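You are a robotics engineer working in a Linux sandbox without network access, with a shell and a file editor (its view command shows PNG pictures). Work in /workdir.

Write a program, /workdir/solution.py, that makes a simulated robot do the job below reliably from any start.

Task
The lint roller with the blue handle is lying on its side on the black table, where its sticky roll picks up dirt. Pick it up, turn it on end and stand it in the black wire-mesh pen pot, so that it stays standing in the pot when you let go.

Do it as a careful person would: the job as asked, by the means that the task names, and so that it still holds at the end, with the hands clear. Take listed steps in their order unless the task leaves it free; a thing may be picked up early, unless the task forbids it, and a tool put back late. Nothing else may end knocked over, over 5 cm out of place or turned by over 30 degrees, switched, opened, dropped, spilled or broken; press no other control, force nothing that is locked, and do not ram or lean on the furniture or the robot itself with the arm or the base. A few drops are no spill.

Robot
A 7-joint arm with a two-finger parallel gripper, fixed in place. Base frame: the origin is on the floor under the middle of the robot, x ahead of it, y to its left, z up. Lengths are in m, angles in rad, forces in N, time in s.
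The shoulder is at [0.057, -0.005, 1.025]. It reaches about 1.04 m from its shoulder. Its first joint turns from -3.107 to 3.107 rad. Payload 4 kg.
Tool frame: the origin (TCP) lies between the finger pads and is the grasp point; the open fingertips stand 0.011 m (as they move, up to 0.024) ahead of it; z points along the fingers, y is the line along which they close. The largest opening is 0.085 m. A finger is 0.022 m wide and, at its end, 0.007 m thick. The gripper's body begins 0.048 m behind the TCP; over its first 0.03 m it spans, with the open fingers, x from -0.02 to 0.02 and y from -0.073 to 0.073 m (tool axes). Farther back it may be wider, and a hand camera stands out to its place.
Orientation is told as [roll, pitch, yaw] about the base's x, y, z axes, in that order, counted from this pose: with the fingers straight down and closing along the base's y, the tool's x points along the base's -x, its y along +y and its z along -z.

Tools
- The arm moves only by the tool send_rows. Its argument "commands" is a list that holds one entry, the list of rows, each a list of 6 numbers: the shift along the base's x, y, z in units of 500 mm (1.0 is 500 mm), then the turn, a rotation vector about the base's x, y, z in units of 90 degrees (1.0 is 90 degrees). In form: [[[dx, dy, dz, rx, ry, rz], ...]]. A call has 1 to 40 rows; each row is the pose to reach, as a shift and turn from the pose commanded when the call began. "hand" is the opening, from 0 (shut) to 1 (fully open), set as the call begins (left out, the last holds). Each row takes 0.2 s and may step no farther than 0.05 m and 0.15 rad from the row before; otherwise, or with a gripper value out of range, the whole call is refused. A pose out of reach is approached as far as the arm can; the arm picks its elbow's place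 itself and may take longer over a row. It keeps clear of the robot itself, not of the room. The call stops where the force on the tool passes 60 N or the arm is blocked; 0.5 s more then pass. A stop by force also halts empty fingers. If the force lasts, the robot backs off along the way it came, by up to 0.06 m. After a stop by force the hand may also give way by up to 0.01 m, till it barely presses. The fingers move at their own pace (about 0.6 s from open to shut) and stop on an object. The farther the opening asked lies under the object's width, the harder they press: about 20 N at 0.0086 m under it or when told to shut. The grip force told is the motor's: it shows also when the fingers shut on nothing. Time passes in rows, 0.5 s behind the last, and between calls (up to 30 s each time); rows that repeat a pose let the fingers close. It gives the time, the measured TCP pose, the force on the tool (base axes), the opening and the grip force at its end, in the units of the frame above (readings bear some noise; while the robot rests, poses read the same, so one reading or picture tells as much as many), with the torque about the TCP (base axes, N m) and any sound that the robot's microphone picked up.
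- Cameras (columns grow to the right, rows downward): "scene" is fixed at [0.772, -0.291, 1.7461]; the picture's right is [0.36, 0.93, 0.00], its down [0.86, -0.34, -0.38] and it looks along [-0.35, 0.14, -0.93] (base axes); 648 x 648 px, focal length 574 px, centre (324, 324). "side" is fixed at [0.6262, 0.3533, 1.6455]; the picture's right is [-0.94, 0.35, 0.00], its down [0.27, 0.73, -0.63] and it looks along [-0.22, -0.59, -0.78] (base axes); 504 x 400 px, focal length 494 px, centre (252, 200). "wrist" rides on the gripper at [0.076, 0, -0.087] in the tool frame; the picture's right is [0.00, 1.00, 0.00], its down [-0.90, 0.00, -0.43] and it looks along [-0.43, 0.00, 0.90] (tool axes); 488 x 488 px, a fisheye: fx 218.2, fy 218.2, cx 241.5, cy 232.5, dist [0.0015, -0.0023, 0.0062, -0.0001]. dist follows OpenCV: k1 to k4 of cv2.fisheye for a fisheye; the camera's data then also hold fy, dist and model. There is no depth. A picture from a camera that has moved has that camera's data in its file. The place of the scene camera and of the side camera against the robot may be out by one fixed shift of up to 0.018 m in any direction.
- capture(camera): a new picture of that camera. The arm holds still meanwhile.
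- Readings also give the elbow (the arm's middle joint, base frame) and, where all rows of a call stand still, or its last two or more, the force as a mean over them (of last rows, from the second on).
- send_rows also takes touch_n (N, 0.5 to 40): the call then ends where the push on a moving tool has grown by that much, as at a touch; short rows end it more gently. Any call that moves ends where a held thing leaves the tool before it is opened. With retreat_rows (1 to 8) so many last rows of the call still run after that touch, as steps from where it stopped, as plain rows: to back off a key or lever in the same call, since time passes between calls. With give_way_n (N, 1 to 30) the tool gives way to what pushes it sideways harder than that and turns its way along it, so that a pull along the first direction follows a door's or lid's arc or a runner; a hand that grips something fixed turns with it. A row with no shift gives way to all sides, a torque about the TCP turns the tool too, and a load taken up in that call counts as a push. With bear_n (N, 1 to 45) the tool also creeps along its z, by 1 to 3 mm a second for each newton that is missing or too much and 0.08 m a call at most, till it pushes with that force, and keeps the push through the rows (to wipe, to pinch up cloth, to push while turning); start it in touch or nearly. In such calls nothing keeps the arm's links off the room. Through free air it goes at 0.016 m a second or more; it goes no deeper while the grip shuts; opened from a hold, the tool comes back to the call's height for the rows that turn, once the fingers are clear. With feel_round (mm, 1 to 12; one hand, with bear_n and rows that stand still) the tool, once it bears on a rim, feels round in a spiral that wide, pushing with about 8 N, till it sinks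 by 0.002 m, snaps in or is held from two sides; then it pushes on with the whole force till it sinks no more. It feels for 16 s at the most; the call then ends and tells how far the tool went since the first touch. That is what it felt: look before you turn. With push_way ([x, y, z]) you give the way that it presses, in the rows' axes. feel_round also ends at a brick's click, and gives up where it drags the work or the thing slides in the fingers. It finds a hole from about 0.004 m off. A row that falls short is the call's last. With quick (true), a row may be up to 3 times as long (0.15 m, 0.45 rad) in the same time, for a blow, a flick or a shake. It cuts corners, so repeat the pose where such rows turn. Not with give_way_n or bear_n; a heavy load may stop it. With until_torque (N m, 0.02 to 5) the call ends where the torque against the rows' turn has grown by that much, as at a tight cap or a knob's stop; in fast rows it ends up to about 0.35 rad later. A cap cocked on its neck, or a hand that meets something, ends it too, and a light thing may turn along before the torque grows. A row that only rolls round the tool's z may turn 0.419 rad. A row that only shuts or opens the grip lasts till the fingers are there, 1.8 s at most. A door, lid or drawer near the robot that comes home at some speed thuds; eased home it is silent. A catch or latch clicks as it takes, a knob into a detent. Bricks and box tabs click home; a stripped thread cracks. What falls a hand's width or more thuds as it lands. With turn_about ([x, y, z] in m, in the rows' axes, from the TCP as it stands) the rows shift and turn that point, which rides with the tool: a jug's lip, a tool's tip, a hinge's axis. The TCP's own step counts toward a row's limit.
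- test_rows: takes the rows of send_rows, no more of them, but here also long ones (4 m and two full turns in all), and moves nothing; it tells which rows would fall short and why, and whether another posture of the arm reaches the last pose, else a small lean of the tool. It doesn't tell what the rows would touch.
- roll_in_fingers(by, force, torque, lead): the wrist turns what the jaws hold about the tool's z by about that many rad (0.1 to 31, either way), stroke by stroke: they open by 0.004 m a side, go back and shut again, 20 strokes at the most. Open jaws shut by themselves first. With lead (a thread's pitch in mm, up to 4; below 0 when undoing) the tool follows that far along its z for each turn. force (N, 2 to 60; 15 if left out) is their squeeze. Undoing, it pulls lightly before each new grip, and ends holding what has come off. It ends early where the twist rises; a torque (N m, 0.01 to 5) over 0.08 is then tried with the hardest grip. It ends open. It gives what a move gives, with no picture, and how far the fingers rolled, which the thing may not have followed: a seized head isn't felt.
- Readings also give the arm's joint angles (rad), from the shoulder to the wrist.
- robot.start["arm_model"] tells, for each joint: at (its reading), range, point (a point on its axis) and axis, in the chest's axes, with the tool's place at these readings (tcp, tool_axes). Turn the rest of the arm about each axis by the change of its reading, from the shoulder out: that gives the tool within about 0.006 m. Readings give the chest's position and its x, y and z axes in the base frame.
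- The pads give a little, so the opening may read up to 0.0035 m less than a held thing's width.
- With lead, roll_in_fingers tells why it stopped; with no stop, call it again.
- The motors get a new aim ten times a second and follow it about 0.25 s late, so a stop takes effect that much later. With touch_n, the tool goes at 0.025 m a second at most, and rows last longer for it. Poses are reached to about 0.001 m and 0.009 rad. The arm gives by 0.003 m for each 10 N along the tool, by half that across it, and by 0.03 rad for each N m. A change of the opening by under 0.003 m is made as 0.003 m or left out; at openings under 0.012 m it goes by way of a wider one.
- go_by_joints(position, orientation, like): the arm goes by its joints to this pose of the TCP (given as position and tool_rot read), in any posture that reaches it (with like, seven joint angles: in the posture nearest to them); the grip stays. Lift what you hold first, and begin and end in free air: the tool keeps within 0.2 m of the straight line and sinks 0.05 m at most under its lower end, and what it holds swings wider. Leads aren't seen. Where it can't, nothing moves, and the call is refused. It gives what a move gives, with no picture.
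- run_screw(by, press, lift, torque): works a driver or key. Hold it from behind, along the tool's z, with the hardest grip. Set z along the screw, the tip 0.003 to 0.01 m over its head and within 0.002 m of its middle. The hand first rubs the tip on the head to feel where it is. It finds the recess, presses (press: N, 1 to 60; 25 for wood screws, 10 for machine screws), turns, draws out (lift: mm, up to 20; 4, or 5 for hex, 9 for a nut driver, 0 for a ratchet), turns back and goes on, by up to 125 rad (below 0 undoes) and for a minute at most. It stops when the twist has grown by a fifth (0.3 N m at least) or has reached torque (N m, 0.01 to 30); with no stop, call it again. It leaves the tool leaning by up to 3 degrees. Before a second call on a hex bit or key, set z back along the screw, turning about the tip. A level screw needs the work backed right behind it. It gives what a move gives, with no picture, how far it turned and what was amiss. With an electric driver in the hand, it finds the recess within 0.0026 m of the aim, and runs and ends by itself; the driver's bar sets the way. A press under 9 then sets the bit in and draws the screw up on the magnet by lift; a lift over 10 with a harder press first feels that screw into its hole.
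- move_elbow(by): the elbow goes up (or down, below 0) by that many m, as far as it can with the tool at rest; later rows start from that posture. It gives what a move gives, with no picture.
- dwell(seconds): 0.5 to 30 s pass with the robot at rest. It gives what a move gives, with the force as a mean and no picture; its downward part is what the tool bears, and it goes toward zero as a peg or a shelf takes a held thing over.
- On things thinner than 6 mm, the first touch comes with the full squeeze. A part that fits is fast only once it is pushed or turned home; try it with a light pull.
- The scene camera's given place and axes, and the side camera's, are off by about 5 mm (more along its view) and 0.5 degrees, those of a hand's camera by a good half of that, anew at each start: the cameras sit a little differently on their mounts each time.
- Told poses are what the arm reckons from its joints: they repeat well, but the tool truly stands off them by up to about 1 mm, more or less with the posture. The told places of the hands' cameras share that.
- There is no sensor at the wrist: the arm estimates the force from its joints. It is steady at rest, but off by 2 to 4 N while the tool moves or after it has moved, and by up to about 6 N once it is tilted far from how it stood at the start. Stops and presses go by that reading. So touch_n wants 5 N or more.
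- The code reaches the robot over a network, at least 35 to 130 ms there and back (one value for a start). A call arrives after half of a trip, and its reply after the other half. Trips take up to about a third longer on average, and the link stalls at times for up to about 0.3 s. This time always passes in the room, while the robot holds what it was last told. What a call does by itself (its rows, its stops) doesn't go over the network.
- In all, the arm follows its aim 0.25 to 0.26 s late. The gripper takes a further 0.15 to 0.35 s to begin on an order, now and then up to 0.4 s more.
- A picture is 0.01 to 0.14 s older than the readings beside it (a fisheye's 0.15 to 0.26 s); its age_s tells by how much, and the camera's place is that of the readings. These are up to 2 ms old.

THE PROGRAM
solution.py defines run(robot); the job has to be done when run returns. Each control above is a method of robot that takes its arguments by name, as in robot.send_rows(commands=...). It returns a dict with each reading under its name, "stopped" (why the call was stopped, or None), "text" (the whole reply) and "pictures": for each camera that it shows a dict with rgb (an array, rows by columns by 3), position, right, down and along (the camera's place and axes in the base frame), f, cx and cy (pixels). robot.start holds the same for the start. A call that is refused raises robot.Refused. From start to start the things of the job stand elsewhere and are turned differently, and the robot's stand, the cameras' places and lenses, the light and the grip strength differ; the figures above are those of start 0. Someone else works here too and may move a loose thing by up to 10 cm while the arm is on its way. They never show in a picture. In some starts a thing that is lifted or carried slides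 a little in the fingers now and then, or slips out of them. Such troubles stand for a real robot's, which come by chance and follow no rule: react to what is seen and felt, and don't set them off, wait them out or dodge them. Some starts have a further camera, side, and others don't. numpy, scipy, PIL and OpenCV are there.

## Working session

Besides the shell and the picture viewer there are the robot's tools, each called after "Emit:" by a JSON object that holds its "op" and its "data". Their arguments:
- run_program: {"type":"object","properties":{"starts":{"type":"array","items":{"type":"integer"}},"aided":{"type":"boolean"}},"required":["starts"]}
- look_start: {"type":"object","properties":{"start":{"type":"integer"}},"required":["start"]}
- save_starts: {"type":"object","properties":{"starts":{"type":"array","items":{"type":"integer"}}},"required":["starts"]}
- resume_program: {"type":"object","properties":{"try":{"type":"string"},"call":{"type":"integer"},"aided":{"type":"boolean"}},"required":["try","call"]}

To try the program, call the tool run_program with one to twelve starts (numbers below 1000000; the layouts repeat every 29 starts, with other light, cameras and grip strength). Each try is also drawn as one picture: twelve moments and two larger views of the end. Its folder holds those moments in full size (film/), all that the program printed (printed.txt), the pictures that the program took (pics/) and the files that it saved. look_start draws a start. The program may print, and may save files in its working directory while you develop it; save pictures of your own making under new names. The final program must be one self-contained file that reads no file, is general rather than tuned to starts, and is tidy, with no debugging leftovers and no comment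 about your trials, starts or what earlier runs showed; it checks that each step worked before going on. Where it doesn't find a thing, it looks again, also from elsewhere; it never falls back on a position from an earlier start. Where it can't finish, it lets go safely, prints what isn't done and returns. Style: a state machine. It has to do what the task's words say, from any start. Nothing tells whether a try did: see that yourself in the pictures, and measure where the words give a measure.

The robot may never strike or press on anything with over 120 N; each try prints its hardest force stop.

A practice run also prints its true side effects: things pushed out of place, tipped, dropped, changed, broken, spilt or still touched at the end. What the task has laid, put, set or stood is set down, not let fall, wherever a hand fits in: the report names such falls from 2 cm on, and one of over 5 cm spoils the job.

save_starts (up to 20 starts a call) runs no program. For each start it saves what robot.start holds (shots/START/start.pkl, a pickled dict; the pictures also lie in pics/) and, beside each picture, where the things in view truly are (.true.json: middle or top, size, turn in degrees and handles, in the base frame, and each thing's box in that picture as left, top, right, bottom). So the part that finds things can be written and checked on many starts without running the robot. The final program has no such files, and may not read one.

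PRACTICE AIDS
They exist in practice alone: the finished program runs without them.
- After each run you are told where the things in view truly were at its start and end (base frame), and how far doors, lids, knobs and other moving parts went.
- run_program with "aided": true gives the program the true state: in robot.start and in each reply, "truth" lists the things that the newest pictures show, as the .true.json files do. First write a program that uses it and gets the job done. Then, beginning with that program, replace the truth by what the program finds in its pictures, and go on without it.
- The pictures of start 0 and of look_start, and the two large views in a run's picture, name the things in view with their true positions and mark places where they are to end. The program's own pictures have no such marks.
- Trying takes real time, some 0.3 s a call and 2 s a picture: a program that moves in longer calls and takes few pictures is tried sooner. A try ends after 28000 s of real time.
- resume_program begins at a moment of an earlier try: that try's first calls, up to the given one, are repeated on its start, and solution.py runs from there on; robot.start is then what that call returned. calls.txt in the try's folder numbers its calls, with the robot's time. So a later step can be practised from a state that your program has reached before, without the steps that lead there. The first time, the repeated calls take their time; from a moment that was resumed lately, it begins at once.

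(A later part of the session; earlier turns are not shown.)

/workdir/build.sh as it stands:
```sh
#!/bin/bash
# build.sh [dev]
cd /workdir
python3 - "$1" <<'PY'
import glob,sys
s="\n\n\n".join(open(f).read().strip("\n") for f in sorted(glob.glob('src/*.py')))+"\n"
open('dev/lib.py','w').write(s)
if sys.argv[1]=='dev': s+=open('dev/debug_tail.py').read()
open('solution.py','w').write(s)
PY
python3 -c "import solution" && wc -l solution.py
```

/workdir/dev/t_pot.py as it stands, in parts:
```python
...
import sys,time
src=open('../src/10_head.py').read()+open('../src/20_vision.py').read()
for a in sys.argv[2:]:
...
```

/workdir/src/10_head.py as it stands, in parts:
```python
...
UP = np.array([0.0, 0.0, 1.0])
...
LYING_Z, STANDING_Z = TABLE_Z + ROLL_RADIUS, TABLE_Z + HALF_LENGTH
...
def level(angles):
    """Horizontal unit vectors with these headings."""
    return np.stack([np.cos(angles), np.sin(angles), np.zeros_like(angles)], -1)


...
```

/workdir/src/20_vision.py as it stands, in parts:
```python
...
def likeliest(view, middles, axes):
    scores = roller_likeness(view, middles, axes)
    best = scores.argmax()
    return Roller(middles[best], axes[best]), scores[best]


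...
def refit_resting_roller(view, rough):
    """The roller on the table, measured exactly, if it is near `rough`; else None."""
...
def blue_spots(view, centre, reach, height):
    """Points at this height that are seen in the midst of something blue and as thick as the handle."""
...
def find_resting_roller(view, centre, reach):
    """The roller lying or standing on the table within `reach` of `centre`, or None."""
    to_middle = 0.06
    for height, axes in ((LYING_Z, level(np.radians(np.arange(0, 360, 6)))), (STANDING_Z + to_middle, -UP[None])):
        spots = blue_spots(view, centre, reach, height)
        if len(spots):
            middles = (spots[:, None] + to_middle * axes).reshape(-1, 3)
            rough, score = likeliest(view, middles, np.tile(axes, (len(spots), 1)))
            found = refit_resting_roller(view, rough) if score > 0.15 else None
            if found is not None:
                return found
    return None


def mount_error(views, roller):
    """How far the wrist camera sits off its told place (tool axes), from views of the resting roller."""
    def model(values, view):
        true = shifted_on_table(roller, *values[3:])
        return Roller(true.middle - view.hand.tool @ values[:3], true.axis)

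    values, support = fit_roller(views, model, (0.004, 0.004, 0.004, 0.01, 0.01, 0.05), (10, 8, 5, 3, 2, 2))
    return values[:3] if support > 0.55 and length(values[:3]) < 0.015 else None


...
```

```bash
cd /workdir; cat src/50_job.py; cat dev/debug_tail.py; ls; ls dev
```

```text
# ---------------------------------------------------------------- the job

class State(Enum):
    SURVEY = "finding the roller and the pot"
    SEARCH = "looking for the roller and the pot from elsewhere"
    APPROACH = "reaching the roller"
    INSPECT = "measuring the roller's place"
    TAKE = "taking the handle"
    RELAY = "laying the roller within better reach"
    LIFT = "lifting the roller"
    CARRY = "turning the roller on end beside the pot"
    ALIGN = "centring the roller over the pot"
    LOWER = "lowering the roller into the pot"
    SEAT = "setting the roller on the pot's floor"
    RELEASE = "letting go of the roller"
    VERIFY = "seeing that the roller stands in the pot"
    RECOVER = "getting clear after a mishap"
    GIVE_UP = "giving up"
    END = "the end"


class Job:
    """The state machine.  Each state's method does one step, checks it and returns the next state."""

    MOST_VISITS = 16
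    MOVED_AT_MOST = 0.15
    CLOSE_DOUBT, WRIST_DOUBT, FIXED_DOUBT = 0.004, 0.006, 0.025

    def __init__(self, robot):
        self.robot = robot
        self.arm = Arm(robot)
        self.kinematics = Kinematics(robot.start)
        self.planner = Planner(self.kinematics)
        self.visits = Counter()
        self.trouble = ""
        self.pot_sightings = {}
        self.roller = None
        self.grasp, self.failed_grips, self.missed_takes = None, [], 0
        self.held = None
        self.bearing, self.failed_bearings = None, []
        self.blind_looks = 0

    def run(self):
        state = State.SURVEY
        while state is not State.END:
            self.visits[state] += 1
            if self.visits[state] > self.MOST_VISITS:
                self.trouble, state = f"no success in {state.value}", State.GIVE_UP
            try:
                state = getattr(self, state.name.lower())()
            except (Dropped, self.robot.Refused):
                state = State.END if state is State.GIVE_UP else State.RECOVER

    # Steps that several states share.

    def see_pot(self, view, roller, anywhere=False):
        """Bring the pot's place up to date from a view; tells whether the view shows it."""
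        planner = self.planner
        anywhere = anywhere or planner.pot is None
        centre, reach = (self.kinematics.shoulder, 1.0) if anywhere else (planner.pot, self.MOVED_AT_MOST)
        place = find_pot(view, centre, reach, roller)
        if place is None:
            return False
        before = self.pot_sightings.get(view.camera, planner.pot)
        if view.hand is not None:
            planner.pot, planner.pot_doubt = place, self.WRIST_DOUBT
        elif planner.pot is None or length(place - before) > (0.006 if view.camera in self.pot_sightings else 0.04):
            planner.pot, planner.pot_doubt = place, self.FIXED_DOUBT
        self.pot_sightings[view.camera] = place
        return True

    def check_pot(self, view, roller):
        """Look for the pot in a wrist view, else with the fixed cameras; tells how far it has moved."""
        before = self.planner.pot
        any(self.see_pot(each, roller) for each in itertools.chain([view], self.arm.fixed_views()))
        return length(self.planner.pot - before)

    def see_held(self):
        """Measure how the roller sits in the fingers.  Gives the view, or None if it does not show that."""
        view = self.arm.look("wrist")
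        held = find_held_roller(view, self.held)
        if held is None:
            self.arm.rest(0.5)  # A fresh reading tells whether the roller is still there.
            return None
        self.held = held
        return view

    def held_foot(self):
        roller = in_base(self.held, self.arm.pose)
        return roller.middle + HALF_LENGTH * roller.axis

    def seated_pose(self):
        return upright_pose(self.held, np.append(self.planner.pot[:2], POT_FLOOR_Z), self.bearing)

    def clear_rim(self):
        """Go straight up till the held roller is well above the pot."""
        lacking = HIGH_CARRY_Z - self.held_foot()[2]
        if lacking > 0.005:
            self.arm.follow([raised(self.arm.pose, lacking)], step=0.01)

    def rise(self, height=FREE_HEIGHT):
        """Go up to this height of the TCP, drawing in only as far as the reach demands."""
        lacking = height - self.arm.pose.position[2]
        return lacking < 0.005 or self.arm.follow(
            [self.kinematics.pulled_in(raised(self.arm.pose, share * lacking), margin)
             for share, margin in ((0.15, 0.002), (0.5, 0.01), (1.0, 0.015))], step=0.018)

    def let_go(self, opening, distance):
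        self.arm.set_hand(opening)
        return self.arm.follow([backed(self.arm.pose, distance)], step=0.012)

    def stands_in_pot(self, views):
        for view in views:
            roller = find_potted_roller(view, self.planner.pot)
            if roller is not None and self.see_pot(view, roller):
                foot = roller.middle + HALF_LENGTH * roller.axis
                if length((foot - self.pot_sightings[view.camera])[:2]) < POT_RADIUS - 0.01:
                    return True
        return False

    def calibrate(self, view, roller):
        """Learn where the wrist camera truly sits from a second view, with the hand turned about its axis."""
        home = self.arm.pose
        spun = self.planner.spin(home, self.arm.joints)
        if spun is not None and self.arm.follow([spun]):
            second = self.arm.look("wrist")
            self.arm.mount = mount_error([view, second], roller)
            self.see_pot(second, roller)
        self.arm.follow([home])

    def grip_handle(self):
        """From just short of the handle: look once more, close in and grip.  Tells whether it is held as meant."""
        arm = self.arm
        view = arm.look("wrist")
        roller = find_resting_roller(view, self.roller.middle, 0.12) or refit_resting_roller(view, self.roller)
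        if roller is None or displacement(roller, self.roller) > 0.012 or self.check_pot(view, roller) > 0.02:
            return False
        self.roller, pose = roller, grasp_pose(roller, self.grasp.grip)
        if not (arm.follow([backed(pose, 0.035), pose], step=0.005, touch=8) and arm.grip()):
            return False
        meant = self.held = in_tool(roller, arm.pose)
        return self.see_held() is not None and abs((self.held.middle - meant.middle) @ meant.axis) < 0.012

    # The states.

    def survey(self):
        arm, planner = self.arm, self.planner
        if self.visits[State.SURVEY] == 1:
            views = [arm.view(camera, self.robot.start["pictures"][camera]) for camera in arm.fixed_cameras + ["wrist"]]
        else:
            views = [*arm.fixed_views(), arm.look("wrist")]
        sightings = (find_resting_roller(view, self.kinematics.shoulder, 1.15) for view in views)
        roller = next((found for found in sightings if found is not None), None)
        if any(self.see_pot(view, roller) for view in views):
            self.see_pot(views[-1], roller)
        if planner.pot is None:
            return State.SEARCH
        if roller is None or is_standing(roller) and planner.pot_distance(roller) < 0:
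            return State.VERIFY if self.stands_in_pot(views) else State.SEARCH
        roller = find_resting_roller(views[-1], roller.middle, HALF_LENGTH + 0.03) or roller
        if planner.table is None:
            planner.table = TableMap(views, roller, planner.pot, arm.pose)
        self.roller, self.failed_grips = roller, []
        return State.APPROACH

    def search(self):
        scene = View("scene", self.robot.start["pictures"]["scene"])
        middle = scene.position + scene.axes[2] * (TABLE_Z - scene.position[2]) / scene.axes[2, 2]
        turn_index = self.visits[State.SEARCH] - 1
        swing, distance = (0.0, -0.45, 0.45)[turn_index % 3], (0.7, 0.5, 0.9)[turn_index // 3 % 3]
        shoulder = self.kinematics.shoulder
        place = shoulder + distance * level(heading(middle - shoulder) + swing)
        if self.planner.pot is not None and turn_index % 4 == 0:
            place = self.planner.pot
        self.rise(SAFE_HEIGHT)
        any(self.arm.swing_to(pose, joints) for pose, joints in self.planner.lookouts(place, self.arm.joints))
        return State.SURVEY

    def approach(self):
        self.rise(SAFE_HEIGHT if is_standing(self.roller) else FREE_HEIGHT)
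        for self.grasp in self.planner.grasps(self.roller, self.arm.joints, self.failed_grips):
            pose = grasp_pose(self.roller, self.grasp.grip)
            if self.arm.swing_to(self.planner.hover_pose(pose), self.grasp.joints):
                if self.arm.can_follow(self.planner.descent(pose)):
                    return State.INSPECT
                self.failed_grips.append(self.grasp.grip)
        return State.SEARCH

    def inspect(self):
        view = self.arm.look("wrist")
        roller = find_resting_roller(view, self.roller.middle, self.MOVED_AT_MOST + HALF_LENGTH)
        if roller is None:
            return State.SEARCH if self.visits[State.INSPECT] % 2 == 0 else State.SURVEY
        moved = displacement(roller, self.roller)
        if self.arm.mount is None and moved < 0.05 and self.visits[State.INSPECT] < 5:
            self.calibrate(view, roller)
            return State.INSPECT
        self.roller = roller
        if self.check_pot(view, roller) > 0.012 or moved > 0.008:
            return State.APPROACH
        return State.TAKE

    def take(self):
        arm, grip = self.arm, self.grasp.grip
        hover, between, ready = self.planner.descent(grasp_pose(self.roller, grip))[:3]
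        arm.set_hand(GRASP_OPENING)
        if arm.follow([hover, between, ready]) and self.grip_handle():
            self.missed_takes = 0
            return State.LIFT if self.grasp.for_pot else State.RELAY
        arm.set_hand(GRASP_OPENING)
        arm.follow([backed(arm.pose, 0.03), between, hover], step=0.015)
        self.missed_takes += 1
        if self.missed_takes % 2:
            return State.INSPECT
        self.failed_grips.append(grip)
        return State.APPROACH

    def relay(self):
        arm = self.arm
        paths = self.planner.relays(self.roller, self.grasp.grip, arm.joints)
        path = next((path for path in paths if arm.can_follow(path)), None)
        if path is None:
            self.failed_grips.append(self.grasp.grip)
        else:
            self.failed_grips = []
            arm.follow(path[:-1], step=0.02)
            arm.follow([raised(arm.pose, path[-1].position[2] - arm.pose.position[2])], step=0.003, touch=6)
        laid = in_base(self.held, arm.pose)
        self.roller = Roller(np.append(laid.middle[:2], LYING_Z), level(heading(laid.axis)))
        self.let_go(GRASP_OPENING, 0.05)
        arm.follow([self.planner.hover_pose(self.arm.pose)])
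        roller = find_resting_roller(arm.look("wrist"), self.roller.middle, self.MOVED_AT_MOST + HALF_LENGTH)
        if roller is None:
            return State.SURVEY
        self.roller = roller
        return State.APPROACH

    def lift(self):
        self.failed_bearings, self.blind_looks = [], 0
        self.planner.pot_doubt = max(self.planner.pot_doubt, self.WRIST_DOUBT)
        self.rise(self.planner.lifted(self.held, self.arm.pose).position[2])
        view = self.see_held()
        if view is None:
            self.arm.follow([self.kinematics.pulled_in(raised(self.arm.pose, 0.04))])
            return State.LIFT if self.visits[State.LIFT] % 3 else State.CARRY
        self.check_pot(view, in_base(self.held, self.arm.pose))
        return State.CARRY

    def carry(self):
        arm, planner = self.arm, self.planner
        offset = LOOK_OFFSETS[self.blind_looks % len(LOOK_OFFSETS)]
        for bearing, path in planner.carries(self.held, arm.joints, offset, self.failed_bearings):
            if arm.can_follow(path + planner.way_in(self.held, bearing)):
                self.bearing = bearing
                return State.ALIGN if arm.follow(path, step=0.022) else State.CARRY
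        self.trouble = "the arm cannot hold the roller upright over the pot"
        return State.GIVE_UP

    def align(self):
        arm, planner = self.arm, self.planner
        view = self.see_held()
        roller = in_base(self.held, arm.pose)
        if view is not None and self.see_pot(view, roller):
            planner.pot_doubt = self.CLOSE_DOUBT
        else:
            any(self.see_pot(each, roller, anywhere=self.blind_looks > 2) for each in arm.fixed_views())
        if view is None or planner.pot_doubt > self.CLOSE_DOUBT:
            self.blind_looks += 1
            if self.blind_looks % 3 == 0:
                self.failed_bearings.append(self.bearing)
            return State.CARRY
        way_in = planner.way_in(self.held, self.bearing)
        if not arm.can_follow(way_in):
            self.failed_bearings.append(self.bearing)
            return State.CARRY
        if length((self.held_foot() - planner.pot)[:2]) < 0.004 and roller.axis[2] < -np.cos(0.05):
            return State.LOWER
        self.clear_rim()
        arm.follow(way_in[:1], step=0.015)
        return State.ALIGN

    def lower(self):
        arm = self.arm
        seated = self.seated_pose()
        centred = raised(seated, arm.pose.position[2] - seated.position[2])
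        arm.follow([centred, raised(seated, 0.012)], step=0.005, touch=5)
        view = self.see_held() or arm.look("wrist")
        if mesh_covers(view, in_base(self.held, arm.pose)) and self.held_foot()[2] < POT_FLOOR_Z + 0.04:
            return State.SEAT
        self.clear_rim()
        self.planner.pot_doubt = self.WRIST_DOUBT
        if self.visits[State.LOWER] % 2:
            return State.ALIGN
        self.failed_bearings.append(self.bearing)
        return State.CARRY

    def seat(self):
        arm, seated = self.arm, self.seated_pose()
        if self.held_foot()[2] > POT_FLOOR_Z + 0.008:
            arm.follow([raised(seated, 0.007)], step=0.002, touch=5)
        arm.follow([raised(seated, -0.007)], step=0.001, touch=5)
        touched = arm.stopped
        self.see_held()
        if self.held_foot()[2] < POT_FLOOR_Z + (0.012 if touched else -0.005):
            return State.RELEASE
        if self.visits[State.SEAT] % 3:
            return State.SEAT
        self.clear_rim()
        return State.ALIGN

    def release(self):
        self.let_go(FULL_OPENING, WITHDRAWAL)
        self.arm.follow([self.kinematics.pulled_in(raised(self.arm.pose, 0.06))], step=0.015)
        return State.VERIFY

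    def verify(self):
        self.arm.rest(1.0)
        if self.stands_in_pot(itertools.chain([self.arm.look("wrist")], self.arm.fixed_views())):
            print("Done: the lint roller stands in the pen pot.")
            return State.END
        self.rise(SAFE_HEIGHT)
        return State.SURVEY

    def recover(self):
        if self.arm.holding:
            return State.LIFT if self.grasp.for_pot else State.RELAY
        self.let_go(GRASP_OPENING, 0.04)
        self.rise(SAFE_HEIGHT)
        self.arm.rest(1.5)
        return State.SURVEY

    def give_up(self):
        print(f"Not done: the lint roller is not seen standing in the pen pot ({self.trouble}).")
        arm = self.arm
        if arm.holding:
            if gap_to_pot(self.held_foot() + 0.02 * UP, self.planner.pot) > 0:
                taken = arm.trail[0]
                arm.follow([pose for pose in arm.trail[::-1] if pose.position[2] > taken.position[2] + 0.015] or [arm.pose])
                arm.follow([taken], step=0.004, touch=6)
            self.let_go(GRASP_OPENING, 0.06)
        self.rise()
        return State.END


def run(robot):
    Job(robot).run()


# ======== development only ========
import pickle as _pk, time as _time
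_LOG = []; _OUT = []
def _p(*a):
    _OUT.append(' '.join(str(x) for x in a)); open('trace.txt', 'w').write('\n'.join(_OUT) + '\n')
class _Spy:
    def __init__(s, robot): s._r = robot; s.start = robot.start; s.Refused = robot.Refused; s.last = robot.start; s.job = None; s.n = 0; s.truth = {t['name']: t for t in robot.start.get('truth') or []}
    def __getattr__(s, name):
        f = getattr(s._r, name)
        def call(**kw):
            s.n += 1
            try: r = f(**kw)
            except s._r.Refused as e:
                _p('   #%d' % s.n, name, 'REFUSED', str(e)[:200]); raise
            if name == 'capture':
                s.truth = {t['name']: t for t in r.get('truth') or []}
                j = s.job
                _LOG.append((s.state, kw['camera'], r['pictures'][kw['camera']], {k: v for k, v in s.last.items() if k not in ('pictures', 'truth')}, r.get('truth'), dict(n=s.n, mount=j.arm.mount, held=j.held and tuple(j.held), pot=j.planner.pot, roller=j.roller and tuple(j.roller))))
            elif name == 'test_rows':
                if r.get('would fall short'): _p('   #%d' % s.n, 'test_rows short', str(r['would fall short'])[:160])
            else:
                s.last = r
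                _p('   #%d' % s.n, name, len(kw['commands'][0]) if 'commands' in kw else '', {k: v for k, v in kw.items() if k in ('hand', 'touch_n')}, 't', r['time_s'], 'p', np.round(r['position'], 3), 'F', r['ft_force'], 'w', r['grip_width'], r['gripper_force'], 'q', np.round(r['joint angles'], 2), r['stopped'] or '', {k: v for k, v in r.items() if k not in s.start and k not in ('stopped', 'text', 'pictures', 'truth') and 'mean' not in k and 'joints allow' not in k} or '')
            return r
        return call
def run(robot):
    np.set_printoptions(precision=3, suppress=True, linewidth=220)
    spy = _Spy(robot); job = spy.job = Job(spy); seq = []; g = globals()
    def true_roller():
        t = spy.truth
        if 'lint roller' in t and 'sticky roll' in t: return Roller(np.array(t['lint roller']['centre']), unit(np.array(t['sticky roll']['axis'])))
    def wrap_fn(name, report):
        f = g[name]
        def w(*a):
            r = f(*a); _p('     ', name, report(r, *a)); return r
        g[name] = w
    def rep_roller(r, view, *a):
        t = true_roller()
        if r is None: return view.camera + ' None'
        return '%s %s %s' % (view.camera, r.middle, r.axis) + (' ERR %s ax %.1f' % (np.round(1000 * (r.middle - t.middle), 1), np.degrees(length(r.axis - t.axis))) if t else '')
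    def rep_held(r, view, e):
        t = true_roller()
        if r is None: return 'None'
        o = 'station %.1f lean %.1f side %.1f off %.1f' % (-1000 * r.middle @ r.axis, np.degrees(np.arctan2(r.axis[2], r.axis[0])), np.degrees(r.axis[1]), 1000 * np.cross(r.axis, r.middle)[1])
        if t:
            b = in_base(r, view.hand); o += ' ERRfoot %s ax %.1f' % (np.round(1000 * (b.middle + .108 * b.axis - t.middle - .108 * t.axis), 1), np.degrees(length(b.axis - t.axis)))
        return o
    def rep_pot(r, view, centre, reach, roller=None):
        t = spy.truth.get('pen pot'); pl, sc = g['_last']
        return '%s %s score %.2f at %s' % (view.camera, 'None' if r is None else 'ok', sc, pl[:2]) + (' ERR %s' % np.round(1000 * (pl[:2] - t['centre'][:2]), 1) if t else '')
    pm = g['pot_match']
    def pm2(*a): g['_last'] = pm(*a); return g['_last']
    g['pot_match'] = pm2
    wrap_fn('find_resting_roller', rep_roller); wrap_fn('find_potted_roller', rep_roller); wrap_fn('find_held_roller', rep_held); wrap_fn('find_pot', rep_pot)
    wrap_fn('mount_error', lambda r, *a: r if r is None else np.round(1000 * r, 1))
    for st in State:
        if st is State.END: continue
        def mk(st, f):
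            def w():
                spy.state = st.name; seq.append(st.name[:4].lower())
                _p(st.name, ('lean %.0f bank %.0f face %d pot %d' % (*np.degrees(job.grasp.grip[:2]), job.grasp.grip.facing, job.grasp.for_pot)) if st is State.TAKE else '')
                return f()
            return w
        setattr(job, st.name.lower(), mk(st, getattr(job, st.name.lower())))
    if '_scenario' in g: _scenario(job)
    try: job.run()
    finally:
        print(' '.join(seq), 't', spy.last['time_s']); _pk.dump(_LOG, open('log.pkl', 'wb'))
build.sh
crops.py
dev
mont.py
pics
runs
shots
solution.py
src
src_v2
start0
summ.py
v
calib.py
calib2.py
common.py
debug_tail.py
events.py
fails_drop.pkl
fails_pot.pkl
fails_roller.pkl
handview.py
inhand.py
kin.py
lib.py
lying.pkl
mk_lying.py
mk_pots.py
mounts.pkl
ortho.py
pick.py
pots.pkl
prof.py
reach.py
rect.py
scn_stand.py
show_held.py
show_lying.py
t_carry.py
t_chroma.py
t_cover.py
t_held.py
t_held2.py
t_log.py
t_lying.py
t_mesh.py
t_mount.py
t_over.py
t_plan.py
t_pot.py
t_pots.py
t_ring.py
t_start.py
tile.py
```

```bash
cd /workdir; python3 - <<'E'
p='src/20_vision.py'
s=open(p).read()
old=s[s.index('    to_middle = 0.06\n'):s.index('def mount_error')]
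new='''    to_middle = 0.06
    lying = LYING_Z, level(np.radians(np.arange(0, 360, 6))), 0.15
    standing = STANDING_Z + to_middle, -UP[None], 0.45
    for height, axes, least_score in (lying, standing):
        spots = blue_spots(view, centre, reach, height)
        if len(spots):
            middles = (spots[:, None] + to_middle * axes).reshape(-1, 3)
            rough, score = likeliest(view, middles, np.tile(axes, (len(spots), 1)))
            found = refit_resting_roller(view, rough) if score > least_score else None
            if found is not None:
                return found
    return None


'''
open(p,'w').write(s.replace(old,new))
E
./build.sh dev
```

```text
1422 solution.py
```

Emit:
{"op": "run_program", "data": {"starts": [202,203,205,219,221,222,207,223,224,225,226,227]}}

```text
start 202: the program ran to its end; ended at 111 s after 76 calls; force stops 0; side effects: none; picture: runs/012_start202/film.png
truly, at the start (base frame, m): lint roller middle [0.796, -0.184, 0.786], turned 136.0 degrees; pen pot middle [0.55, -0.031, 0.809], turned 133.0 degrees
truly, at the end (base frame, m): lint roller middle [0.549, -0.029, 0.872], turned -68.0 degrees; pen pot middle [0.55, -0.031, 0.809], turned 133.0 degrees; sticky roll middle [0.549, -0.029, 0.818], turned to 1.2 degrees (shut 0.0, open 360.0); wave transfer middle [0.815, 0.145, 0.76], its own corners [[0.77, 0.199, 0.76], [0.761, 0.099, 0.76], [0.86, 0.091, 0.76], [0.869, 0.19, 0.76]], 100% lying open
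truly, parts that move: sticky roll turns from 0 (shut) to 360 (open) degrees: 0 at the start, 0 to 1.4 on the way, 1.2 at the end
Done: the lint roller stands in the pen pot.
surv appr insp insp take rela appr insp take lift reco surv appr insp take lift carr alig alig lowe seat rele veri t 111.2

start 203: the program ran to its end; ended at 279 s after 177 calls; force stops 0; side effects: none; picture: runs/012_start203/film.png
truly, at the start (base frame, m): lint roller middle [0.753, -0.159, 0.786], turned 52.0 degrees; pen pot middle [0.446, -0.014, 0.809], turned -127.0 degrees
truly, at the end (base frame, m): lint roller middle [0.444, -0.011, 0.872], turned -1.0 degrees; pen pot middle [0.446, -0.014, 0.809], turned -127.0 degrees; sticky roll middle [0.444, -0.011, 0.818], turned to -52.0 degrees (shut 0.0, open 360.0)
truly, parts that move: sticky roll turns from 0 (shut) to 360 (open) degrees: 0 at the start, -56.7 to 0.9 on the way, -52 at the end
Done: the lint roller stands in the pen pot.
surv appr insp insp take lift carr reco surv appr insp take lift carr reco surv appr insp take lift carr reco surv appr insp take lift carr reco surv appr insp take lift carr reco surv appr insp take lift reco surv appr insp take lift carr reco surv appr insp take lift carr alig alig lowe seat rele veri t 279.3

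start 205: the program ran to its end; ended at 98 s after 51 calls; force stops 0; side effects: none; picture: runs/012_start205/film.png
truly, at the start (base frame, m): lint roller middle [0.796, -0.168, 0.786], turned 126.0 degrees; pen pot middle [0.614, 0.098, 0.809], turned -71.0 degrees; sticky roll middle [0.764, -0.124, 0.786], turned to 0.0 degrees (shut 0.0, open 360.0)
truly, at the end (base frame, m): lint roller middle [0.613, 0.098, 0.872], turned 126.0 degrees; pen pot middle [0.614, 0.098, 0.809], turned -71.0 degrees; sticky roll middle [0.613, 0.098, 0.818], turned to -134.1 degrees (shut 0.0, open 360.0); wave transfer middle [0.765, 0.145, 0.76], its own corners [[0.72, 0.199, 0.76], [0.711, 0.099, 0.76], [0.81, 0.091, 0.76], [0.819, 0.19, 0.76]], 100% lying open; flower transfer middle [0.77, 0.27, 0.76], its own corners [[0.715, 0.314, 0.76], [0.726, 0.215, 0.76], [0.825, 0.225, 0.76], [0.815, 0.325, 0.76]], 100% lying open
truly, parts that move: sticky roll turns from 0 (shut) to 360 (open) degrees: 0 at the start, -135 to 0 on the way, -134.1 at the end
Done: the lint roller stands in the pen pot.
surv appr insp insp take rela appr insp take lift carr alig alig lowe seat rele veri t 97.9

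start 219: the program ran to its end; ended at 128 s after 72 calls; force stops 0; side effects: none; picture: runs/012_start219/film.png
truly, at the start (base frame, m): lint roller middle [0.776, 0.04, 0.786], turned 179.0 degrees; pen pot middle [0.605, 0.188, 0.809], turned 174.0 degrees
truly, at the end (base frame, m): lint roller middle [0.604, 0.192, 0.872], turned -90.0 degrees; pen pot middle [0.605, 0.188, 0.809], turned 174.0 degrees; sticky roll middle [0.604, 0.192, 0.818], turned to -57.7 degrees (shut 0.0, open 360.0); wave transfer middle [0.765, 0.195, 0.76], its own corners [[0.72, 0.249, 0.76], [0.711, 0.15, 0.76], [0.81, 0.141, 0.76], [0.819, 0.24, 0.76]], 100% lying open; flower transfer middle [0.77, 0.32, 0.76], its own corners [[0.715, 0.364, 0.76], [0.726, 0.265, 0.76], [0.825, 0.276, 0.76], [0.814, 0.375, 0.76]], 100% lying open; blank fabric patch middle [0.885, 0.265, 0.761], its own corners [[0.842, 0.307, 0.761], [0.848, 0.217, 0.761], [0.928, 0.223, 0.761], [0.922, 0.313, 0.761]], 100% lying open
truly, parts that move: sticky roll turns from 0 (shut) to 360 (open) degrees: 0 at the start, -60.9 to 0 on the way, -57.7 at the end
Done: the lint roller stands in the pen pot.
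surv appr insp insp take rela appr insp take lift carr reco surv appr insp take lift carr alig lowe seat rele veri t 127.5

start 221: the program ran to its end; ended at 70 s after 35 calls; force stops 0; side effects: none; picture: runs/012_start221/film.png
truly, at the start (base frame, m): lint roller middle [0.765, -0.158, 0.786], turned 73.0 degrees; pen pot middle [0.508, -0.029, 0.809], turned -173.0 degrees
truly, at the end (base frame, m): lint roller middle [0.508, -0.031, 0.872], turned -102.0 degrees; pen pot middle [0.508, -0.029, 0.809], turned -173.0 degrees; sticky roll middle [0.508, -0.031, 0.818], turned to -2.1 degrees (shut 0.0, open 360.0); wave transfer middle [0.815, 0.195, 0.76], its own corners [[0.77, 0.249, 0.76], [0.761, 0.149, 0.76], [0.86, 0.141, 0.76], [0.869, 0.24, 0.76]], 100% lying open
truly, parts that move: sticky roll turns from 0 (shut) to 360 (open) degrees: 0 at the start, -2.1 to 0 on the way, -2.1 at the end
Done: the lint roller stands in the pen pot.
surv appr insp insp appr insp take lift carr alig alig lowe seat rele veri t 69.8

start 222: the program ran to its end; ended at 88 s after 55 calls; force stops 0; side effects: none; picture: runs/012_start222/film.png
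truly, at the start (base frame, m): lint roller middle [0.712, -0.289, 0.786], turned -149.0 degrees; pen pot middle [0.551, -0.047, 0.809], turned 25.0 degrees
truly, at the end (base frame, m): lint roller middle [0.552, -0.047, 0.872], turned -135.0 degrees; pen pot middle [0.551, -0.047, 0.809], turned 25.0 degrees; sticky roll middle [0.552, -0.047, 0.818], turned to -0.6 degrees (shut 0.0, open 360.0); wave transfer middle [0.765, 0.095, 0.76], its own corners [[0.72, 0.149, 0.76], [0.711, 0.049, 0.76], [0.81, 0.041, 0.76], [0.819, 0.14, 0.76]], 100% lying open
truly, parts that move: sticky roll turns from 0 (shut) to 360 (open) degrees: 0 at the start, -1.1 to 1.3 on the way, -0.6 at the end
Done: the lint roller stands in the pen pot.
surv appr insp insp take rela appr insp take lift carr alig alig lowe seat rele veri t 87.5

start 207: the program ran to its end; ended at 65 s after 33 calls; force stops 0; side effects: none; picture: runs/012_start207/film.png
truly, at the start (base frame, m): lint roller middle [0.82, 0.087, 0.786], turned 104.0 degrees; pen pot middle [0.639, -0.111, 0.809], turned 13.0 degrees
truly, at the end (base frame, m): lint roller middle [0.639, -0.111, 0.872], turned 130.0 degrees; pen pot middle [0.639, -0.111, 0.809], turned 13.0 degrees; sticky roll middle [0.639, -0.111, 0.818], turned to -0.0 degrees (shut 0.0, open 360.0); wave transfer middle [0.765, 0.145, 0.76], its own corners [[0.72, 0.199, 0.76], [0.711, 0.099, 0.76], [0.81, 0.091, 0.76], [0.819, 0.19, 0.76]], 100% lying open
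truly, parts that move: sticky roll turns from 0 (shut) to 360 (open) degrees: 0 at the start, -4.7 to 0 on the way, -0 at the end
Done: the lint roller stands in the pen pot.
surv appr insp insp take lift carr alig lowe seat rele veri t 65.3

start 223: the program ran to its end; ended at 93 s after 57 calls; force stops 0; side effects: none; picture: runs/012_start223/film.png
truly, at the start (base frame, m): lint roller middle [0.859, -0.053, 0.786], turned 131.0 degrees; pen pot middle [0.681, -0.099, 0.809], turned 130.0 degrees
truly, at the end (base frame, m): lint roller middle [0.68, -0.097, 0.872], turned -104.0 degrees; pen pot middle [0.681, -0.099, 0.809], turned 130.0 degrees; sticky roll middle [0.68, -0.097, 0.818], turned to 3.6 degrees (shut 0.0, open 360.0); wave transfer middle [0.815, 0.195, 0.76], its own corners [[0.77, 0.249, 0.76], [0.761, 0.149, 0.76], [0.86, 0.141, 0.76], [0.869, 0.24, 0.76]], 100% lying open
truly, parts that move: sticky roll turns from 0 (shut) to 360 (open) degrees: 0 at the start, 0 to 4.8 on the way, 3.6 at the end
Done: the lint roller stands in the pen pot.
surv appr insp insp appr insp take rela appr insp take lift carr alig alig lowe seat rele veri t 92.9

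start 224: the program ran to its end; ended at 100 s after 57 calls; force stops 0; side effects: none; picture: runs/012_start224/film.png
truly, at the start (base frame, m): lint roller middle [0.733, -0.159, 0.786], turned 145.0 degrees; pen pot middle [0.483, -0.066, 0.809], turned -92.0 degrees
truly, at the end (base frame, m): lint roller middle [0.483, -0.066, 0.872], turned 80.0 degrees; pen pot middle [0.483, -0.066, 0.809], turned -92.0 degrees; sticky roll middle [0.483, -0.066, 0.818], turned to 13.8 degrees (shut 0.0, open 360.0)
truly, parts that move: sticky roll turns from 0 (shut) to 360 (open) degrees: 0 at the start, -0.3 to 17.2 on the way, 13.8 at the end
Done: the lint roller stands in the pen pot.
surv appr insp insp appr insp take rela appr insp take lift carr alig alig lowe seat rele veri t 99.6

start 225: the program ran to its end; ended at 58 s after 34 calls; force stops 0; side effects: none; picture: runs/012_start225/film.png
truly, at the start (base frame, m): lint roller middle [0.859, -0.119, 0.786], turned -105.0 degrees; pen pot middle [0.591, -0.022, 0.809], turned 108.0 degrees
truly, at the end (base frame, m): lint roller middle [0.589, -0.021, 0.872], turned -99.0 degrees; pen pot middle [0.591, -0.022, 0.809], turned 108.0 degrees; sticky roll middle [0.589, -0.021, 0.818], turned to 0.1 degrees (shut 0.0, open 360.0)
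truly, parts that move: sticky roll turns from 0 (shut) to 360 (open) degrees: 0 at the start, 0 to 0.1 on the way, 0.1 at the end
Done: the lint roller stands in the pen pot.
surv appr insp insp take lift carr alig alig lowe seat rele veri t 57.5

start 226: the program ran to its end; ended at 69 s after 39 calls; force stops 0; side effects: none; picture: runs/012_start226/film.png
truly, at the start (base frame, m): lint roller middle [0.774, -0.058, 0.786], turned 18.0 degrees; pen pot middle [0.702, 0.212, 0.809], turned 95.0 degrees
truly, at the end (base frame, m): lint roller middle [0.701, 0.216, 0.872], turned -126.0 degrees; pen pot middle [0.702, 0.212, 0.809], turned 95.0 degrees; sticky roll middle [0.701, 0.216, 0.818], turned to -5.9 degrees (shut 0.0, open 360.0); wave transfer middle [0.815, 0.195, 0.76], its own corners [[0.77, 0.249, 0.76], [0.761, 0.15, 0.76], [0.86, 0.141, 0.76], [0.869, 0.24, 0.76]], 100% lying open; flower transfer middle [0.82, 0.32, 0.76], its own corners [[0.765, 0.364, 0.76], [0.776, 0.265, 0.76], [0.875, 0.276, 0.76], [0.864, 0.375, 0.76]], 100% lying open; blank fabric patch middle [0.935, 0.265, 0.761], its own corners [[0.892, 0.307, 0.761], [0.898, 0.217, 0.761], [0.978, 0.223, 0.761], [0.972, 0.313, 0.761]], 100% lying open
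truly, parts that move: sticky roll turns from 0 (shut) to 360 (open) degrees: 0 at the start, -5.9 to 0 on the way, -5.9 at the end
Done: the lint roller stands in the pen pot.
surv appr insp insp appr insp take lift carr alig alig lowe seat rele veri t 68.7

start 227: the program ran to its end; ended at 98 s after 51 calls; force stops 0; side effects: none; picture: runs/012_start227/film.png
truly, at the start (base frame, m): lint roller middle [0.604, 0.125, 0.786], turned 180.0 degrees; pen pot middle [0.432, 0.086, 0.809], turned 104.0 degrees; sticky roll middle [0.55, 0.126, 0.786], turned to 0.0 degrees (shut 0.0, open 360.0); wave transfer middle [0.715, 0.195, 0.76], its own corners [[0.67, 0.249, 0.76], [0.661, 0.15, 0.76], [0.76, 0.141, 0.76], [0.769, 0.24, 0.76]], 100% lying open
truly, at the end (base frame, m): lint roller middle [0.431, 0.085, 0.872], turned -88.0 degrees; pen pot middle [0.432, 0.086, 0.809], turned 104.0 degrees; sticky roll middle [0.431, 0.085, 0.818], turned to -1.7 degrees (shut 0.0, open 360.0); wave transfer middle [0.715, 0.195, 0.76], its own corners [[0.67, 0.249, 0.76], [0.661, 0.15, 0.76], [0.76, 0.141, 0.76], [0.769, 0.24, 0.76]], 100% lying open
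truly, parts that move: sticky roll turns from 0 (shut) to 360 (open) degrees: 0 at the start, -1.7 to 0 on the way, -1.7 at the end
Done: the lint roller stands in the pen pot.
surv appr insp insp take rela appr insp take lift carr alig alig lowe seat rele veri t 98.3
```

```bash
cd /workdir; cut -c1-230 runs/012_start203/trace.txt | grep -v "find_pot\|go_by_joints" | head -120
```

```text
SURVEY 
      find_resting_roller scene [ 0.755 -0.15   0.786] [0.622 0.783 0.   ]
      find_resting_roller wrist [ 0.751 -0.157  0.786] [0.627 0.779 0.   ]
APPROACH 
INSPECT 
      find_resting_roller wrist [ 0.752 -0.154  0.786] [0.621 0.784 0.   ]
   #4 send_rows 15 {} t 18.0 p [ 0.694 -0.227  0.962] F [-0.1, 0.1, -1.3] w 0.0853 0.0 q [-0.7   0.92 -0.24  0.89 -0.44  1.3   2.57]  
      mount_error [-2.4  2.5 -2.1]
   #6 send_rows 15 {} t 21.9 p [ 0.695 -0.226  0.961] F [0.0, -2.1, -0.9] w 0.0853 0.1 q [-0.63  0.92 -0.04  0.87 -0.6   1.36  1.64]  
INSPECT 
      find_resting_roller wrist [ 0.752 -0.158  0.786] [0.62  0.784 0.   ]
TAKE lean 35 bank 0 face 1 pot 1
   #8 send_rows 5 {'hand': 0.49411764705882355} t 24.6 p [ 0.695 -0.226  0.961] F [0.0, -2.0, -0.9] w 0.0424 0.1 q [-0.63  0.92 -0.04  0.87 -0.6   1.36  1.64]  
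   #9 send_rows 8 {} t 26.8 p [ 0.717 -0.203  0.826] F [-0.2, -0.2, 0.4] w 0.0424 0.0 q [-0.59  1.07 -0.07  1.   -0.61  1.09  1.75]  
      find_resting_roller wrist [ 0.752 -0.159  0.786] [0.621 0.784 0.   ]
   #12 send_rows 11 {'touch_n': 8} t 30.9 p [ 0.732 -0.184  0.791] F [0.8, -0.3, -0.7] w 0.0424 0.1 q [-0.55  1.12 -0.06  0.99 -0.65  1.03  1.78]  
   #13 send_rows 5 {'hand': 0.0} t 33.6 p [ 0.732 -0.184  0.791] F [0.4, -0.3, 0.9] w 0.0221 26.7 q [-0.55  1.13 -0.06  0.99 -0.65  1.03  1.78]  
      find_held_roller station -33.2 lean 35.1 side 0.2 off -5.3
LIFT 
   #15 send_rows 9 {} t 36.5 p [ 0.732 -0.184  0.913] F [0.4, -0.3, -3.8] w 0.0221 26.8 q [-0.54  0.98 -0.05  0.9  -0.6   1.23  1.62]  
      find_held_roller station -32.9 lean 35.6 side 0.1 off -4.2
CARRY 
   #18 send_rows 34 {} t 40.4 p [ 0.661 -0.147  0.986] F [1.7, 0.8, -1.3] w 0.0 21.4 q [-0.11  0.73  0.22  1.   -0.09  1.33  1.39] stopped in row 14: the held thing left the tool; the commanded pose is now the measured one {'stopp
RECOVER 
   #19 send_rows 5 {'hand': 0.49411764705882355} t 42.6 p [ 0.661 -0.147  0.987] F [1.1, 0.4, -1.6] w 0.042 0.1 q [-0.11  0.73  0.22  1.   -0.09  1.34  1.38]  
   #20 send_rows 6 {} t 44.4 p [ 0.658 -0.143  1.027] F [1.3, 0.4, -3.0] w 0.042 0.0 q [-0.11  0.7   0.22  0.91 -0.08  1.44  1.38]  
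   #21 send_rows 5 {} t 46.1 p [ 0.658 -0.144  1.07 ] F [0.3, -0.1, -1.4] w 0.042 0.0 q [-0.13  0.71  0.21  0.76 -0.08  1.58  1.38]  
   #22 dwell  {} t 48.2 p [ 0.658 -0.144  1.07 ] F [0.2, -0.1, -1.5] w 0.042 0.0 q [-0.13  0.71  0.22  0.76 -0.08  1.58  1.38]  
SURVEY 
      find_resting_roller scene None
      find_resting_roller side [ 0.651 -0.157  0.786] [0.505 0.863 0.   ]
      find_resting_roller wrist [ 0.651 -0.173  0.786] [0.504 0.864 0.   ]
APPROACH 
INSPECT 
      find_resting_roller wrist [ 0.651 -0.174  0.786] [0.501 0.865 0.   ]
TAKE lean 35 bank 0 face 1 pot 1
   #29 send_rows 5 {'hand': 0.49411764705882355} t 53.8 p [ 0.607 -0.25   0.962] F [0.5, 0.1, -1.2] w 0.042 0.0 q [-0.74  0.83 -0.02  1.05 -0.59  1.42  1.9 ]  
   #30 send_rows 8 {} t 56.4 p [ 0.62  -0.224  0.826] F [-0.1, -0.8, 1.1] w 0.042 0.1 q [-0.71  0.98 -0.07  1.22 -0.61  1.13  2.03]  
      find_resting_roller wrist [ 0.651 -0.175  0.786] [0.502 0.865 0.   ]
   #32 send_rows 11 {'touch_n': 8} t 59.5 p [ 0.635 -0.203  0.79 ] F [-0.6, -1.0, 0.6] w 0.042 0.0 q [-0.68  1.03 -0.08  1.23 -0.63  1.05  2.04]  
   #33 send_rows 5 {'hand': 0.0} t 61.7 p [ 0.635 -0.203  0.79 ] F [-0.6, -0.9, 0.5] w 0.0221 26.6 q [-0.68  1.03 -0.08  1.23 -0.63  1.05  2.04]  
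      find_held_roller station -32.7 lean 35.6 side 0.0 off -3.5
LIFT 
   #35 send_rows 9 {} t 64.7 p [ 0.636 -0.203  0.909] F [0.1, -0.1, -2.9] w 0.0221 26.7 q [-0.66  0.87 -0.05  1.15 -0.6   1.25  1.9 ]  
      find_held_roller station -32.7 lean 35.5 side 0.1 off -3.5
CARRY 
   #38 send_rows 34 {} t 67.5 p [ 0.621 -0.193  0.91 ] F [0.4, -0.5, 0.2] w 0.0 22.0 q [-0.51  0.76  0.04  1.24 -0.44  1.16  1.82] stopped in row 8: the held thing left the tool; the commanded pose is now the measured one {'stoppe
RECOVER 
   #39 send_rows 5 {'hand': 0.49411764705882355} t 69.7 p [ 0.621 -0.192  0.91 ] F [0.3, -0.4, 0.5] w 0.0424 0.1 q [-0.51  0.76  0.04  1.24 -0.44  1.16  1.82]  
   #40 send_rows 6 {} t 71.6 p [ 0.613 -0.206  0.948] F [-0.8, -0.7, -1.8] w 0.0424 0.1 q [-0.53  0.73  0.04  1.18 -0.43  1.26  1.8 ]  
   #41 send_rows 9 {} t 74.0 p [ 0.613 -0.205  1.07 ] F [-0.7, 0.7, -1.8] w 0.0424 0.1 q [-0.54  0.67  0.04  0.89 -0.4   1.58  1.66]  
   #42 dwell  {} t 76.1 p [ 0.613 -0.205  1.069] F [-0.6, 0.8, -1.8] w 0.0424 0.0 q [-0.54  0.67  0.04  0.89 -0.4   1.58  1.66]  
SURVEY 
      find_resting_roller scene [ 0.618 -0.203  0.786] [0.534 0.845 0.   ]
      find_resting_roller wrist [ 0.615 -0.21   0.786] [0.536 0.844 0.   ]
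APPROACH 
INSPECT 
      find_resting_roller wrist [ 0.615 -0.212  0.786] [0.535 0.845 0.   ]
TAKE lean 35 bank 0 face 1 pot 1
   #49 send_rows 5 {'hand': 0.49411764705882355} t 80.8 p [ 0.567 -0.286  0.962] F [0.8, 0.3, 0.7] w 0.0424 0.2 q [-0.83  0.8  -0.04  1.1  -0.57  1.43  1.95]  
   #50 send_rows 8 {} t 83.1 p [ 0.584 -0.26   0.826] F [-0.3, -0.1, 1.6] w 0.0424 0.0 q [-0.79  0.96 -0.05  1.26 -0.62  1.14  2.09]  
      find_resting_roller wrist [ 0.615 -0.212  0.786] [0.534 0.846 0.   ]
   #52 send_rows 11 {'touch_n': 8} t 86.2 p [ 0.598 -0.239  0.79 ] F [0.4, -1.3, 0.6] w 0.0424 0.0 q [-0.76  1.   -0.07  1.29 -0.64  1.05  2.1 ]  
   #53 send_rows 5 {'hand': 0.0} t 88.4 p [ 0.598 -0.239  0.79 ] F [0.3, -0.7, 0.8] w 0.0221 27.5 q [-0.76  1.01 -0.07  1.29 -0.63  1.05  2.1 ]  
      find_held_roller station -32.6 lean 35.1 side 0.0 off -3.9
LIFT 
   #55 send_rows 8 {} t 91.1 p [ 0.599 -0.24   0.897] F [-0.2, 0.4, -2.2] w 0.0221 26.8 q [-0.74  0.85 -0.04  1.23 -0.61  1.24  1.98]  
      find_held_roller station -32.8 lean 34.8 side 0.1 off -4.7
CARRY 
   #58 send_rows 34 {} t 95.4 p [ 0.558 -0.187  0.946] F [-0.8, 1.0, -1.5] w 0.0 21.8 q [-0.04  0.57  0.3   1.45  0.08  1.07  1.46] stopped in row 16: the held thing left the tool; the commanded pose is now the measured one {'stop
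RECOVER 
   #59 send_rows 5 {'hand': 0.49411764705882355} t 97.7 p [ 0.559 -0.187  0.946] F [-0.3, 1.3, -1.2] w 0.0416 0.1 q [-0.04  0.58  0.3   1.44  0.08  1.08  1.46]  
   #60 send_rows 6 {} t 99.5 p [ 0.559 -0.177  0.985] F [0.1, 0.7, -1.3] w 0.0416 0.2 q [-0.03  0.53  0.3   1.38  0.09  1.18  1.45]  
   #61 send_rows 7 {} t 101.5 p [ 0.558 -0.177  1.07 ] F [-0.4, 1.3, -1.5] w 0.0416 0.0 q [-0.04  0.49  0.29  1.18  0.1   1.42  1.49]  
   #62 dwell  {} t 103.6 p [ 0.558 -0.177  1.07 ] F [-0.6, 1.3, -1.3] w 0.0416 0.1 q [-0.04  0.49  0.29  1.18  0.1   1.42  1.49]  
SURVEY 
      find_resting_roller scene None
      find_resting_roller side [ 0.477 -0.179  0.786] [0.471 0.882 0.   ]
      find_resting_roller wrist [ 0.478 -0.194  0.786] [0.468 0.884 0.   ]
APPROACH 
INSPECT 
      find_resting_roller wrist [ 0.478 -0.197  0.786] [0.466 0.885 0.   ]
TAKE lean 35 bank 0 face 1 pot 1
   #69 send_rows 5 {'hand': 0.49411764705882355} t 110.1 p [ 0.437 -0.274  0.962] F [0.1, 0.1, -0.9] w 0.0416 0.1 q [-0.96  0.62  0.02  1.45 -0.55  1.42  2.24]  
   #70 send_rows 8 {} t 112.3 p [ 0.451 -0.247  0.826] F [0.3, 0.1, 1.4] w 0.0416 0.0 q [-0.95  0.81 -0.03  1.62 -0.61  1.08  2.4 ]  
      find_resting_roller wrist [ 0.478 -0.197  0.786] [0.465 0.885 0.   ]
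   #72 send_rows 11 {'touch_n': 8} t 115.4 p [ 0.464 -0.226  0.79 ] F [-0.6, -1.6, 1.2] w 0.0416 0.0 q [-0.91  0.86 -0.06  1.67 -0.64  0.97  2.42]  
   #73 send_rows 5 {'hand': 0.0} t 117.6 p [ 0.463 -0.226  0.79 ] F [-0.8, -1.7, 1.0] w 0.0221 26.9 q [-0.91  0.86 -0.06  1.67 -0.64  0.97  2.42]  
      find_held_roller station -32.6 lean 35.3 side 0.1 off -3.2
LIFT 
   #75 send_rows 9 {} t 120.5 p [ 0.463 -0.227  0.914] F [0.2, 0.3, -3.5] w 0.0216 26.6 q [-0.89  0.64 -0.03  1.59 -0.58  1.22  2.25]  
      find_held_roller station -33.2 lean 34.8 side 0.1 off -4.5
CARRY 
   #78 send_rows 20 {} t 125.2 p [ 0.465 -0.242  0.989] F [0.4, 1.3, -0.4] w 0.0 22.1 q [-0.07  0.4   0.23  1.68  0.46  1.06  1.35] stopped in row 18: the held thing left the tool; the commanded pose is now the measured one {'stop
RECOVER 
   #79 send_rows 5 {'hand': 0.49411764705882355} t 127.4 p [ 0.465 -0.242  0.989] F [0.3, 1.3, -0.4] w 0.0424 0.1 q [-0.07  0.4   0.23  1.68  0.46  1.06  1.35]  
   #80 send_rows 6 {} t 129.3 p [ 0.468 -0.224  1.024] F [-0.6, 1.0, -1.3] w 0.0424 0.1 q [-0.04  0.36  0.21  1.62  0.45  1.17  1.36]  
   #81 send_rows 5 {} t 130.9 p [ 0.468 -0.224  1.07 ] F [0.3, 0.9, -2.6] w 0.0424 0.0 q [-0.04  0.32  0.21  1.51  0.44  1.3   1.42]  
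   #82 dwell  {} t 133.0 p [ 0.468 -0.224  1.069] F [0.4, 1.0, -2.6] w 0.0424 0.0 q [-0.04  0.32  0.21  1.51  0.44  1.3   1.42]  
SURVEY 
      find_resting_roller scene [ 0.492 -0.159  0.786] [-0.202 -0.979  0.   ]
      find_resting_roller wrist [ 0.49  -0.164  0.786] [-0.199 -0.98   0.   ]
APPROACH 
INSPECT 
      find_resting_roller wrist [ 0.49  -0.165  0.786] [-0.198 -0.98   0.   ]
TAKE lean 30 bank -15 face 1 pot 1
   #89 send_rows 5 {'hand': 0.49411764705882355} t 146.1 p [ 0.531 -0.086  0.969] F [-0.7, 0.2, -0.9] w 0.0424 0.1 q [ 0.12  0.72  0.06  1.21  0.4   1.6  -1.83]  
   #90 send_rows 8 {} t 148.3 p [ 0.513 -0.112  0.832] F [1.6, 2.4, 0.0] w 0.0424 0.0 q [ 0.08  0.86  0.06  1.44  0.42  1.25 -1.96]  
      find_resting_roller wrist [ 0.491 -0.165  0.786] [-0.203 -0.979  0.   ]
   #93 send_rows 11 {'touch_n': 8} t 151.6 p [ 0.5   -0.132  0.795] F [1.0, 1.4, 0.6] w 0.0424 0.1 q [ 0.04  0.89  0.06  1.52  0.46  1.13 -1.98]  
   #94 send_rows 5 {'hand': 0.0} t 153.6 p [ 0.5   -0.132  0.795] F [1.1, 1.7, 0.7] w 0.0221 27.1 q [ 0.05  0.89  0.06  1.52  0.46  1.13 -1.98]  
      find_held_roller station -35.1 lean 30.5 side 0.3 off -8.4
LIFT 
   #96 send_rows 9 {} t 156.5 p [ 0.501 -0.13   0.92 ] F [0.7, 1.3, -3.9] w 0.0221 27.3 q [ 0.04  0.7   0.05  1.43  0.44  1.39 -1.86]  
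      find_held_roller station -35.6 lean 29.5 side 0.3 off -10.9
CARRY 
   #100 send_rows 21 {} t 162.2 p [ 0.532 -0.209  0.966] F [0.1, 1.4, -2.4] w 0.0221 26.8 q [-0.84  0.78 -0.2   1.18 -0.44  1.51 -1.08]  
   #101 send_rows 21 {} t 164.3 p [ 0.539 -0.229  0.967] F [0.3, -0.5, -1.4] w 0.0 20.8 q [-1.    0.93 -0.3   1.11 -0.59  1.6  -1.  ] stopped in row 7: the held thing left the tool; the commanded pose is now the measured one {'sto
RECOVER 
   #102 send_rows 5 {'hand': 0.49411764705882355} t 166.5 p [ 0.539 -0.229  0.967] F [0.3, -0.8, -1.3] w 0.0424 0.0 q [-1.    0.93 -0.3   1.11 -0.59  1.6  -1.  ]  
```

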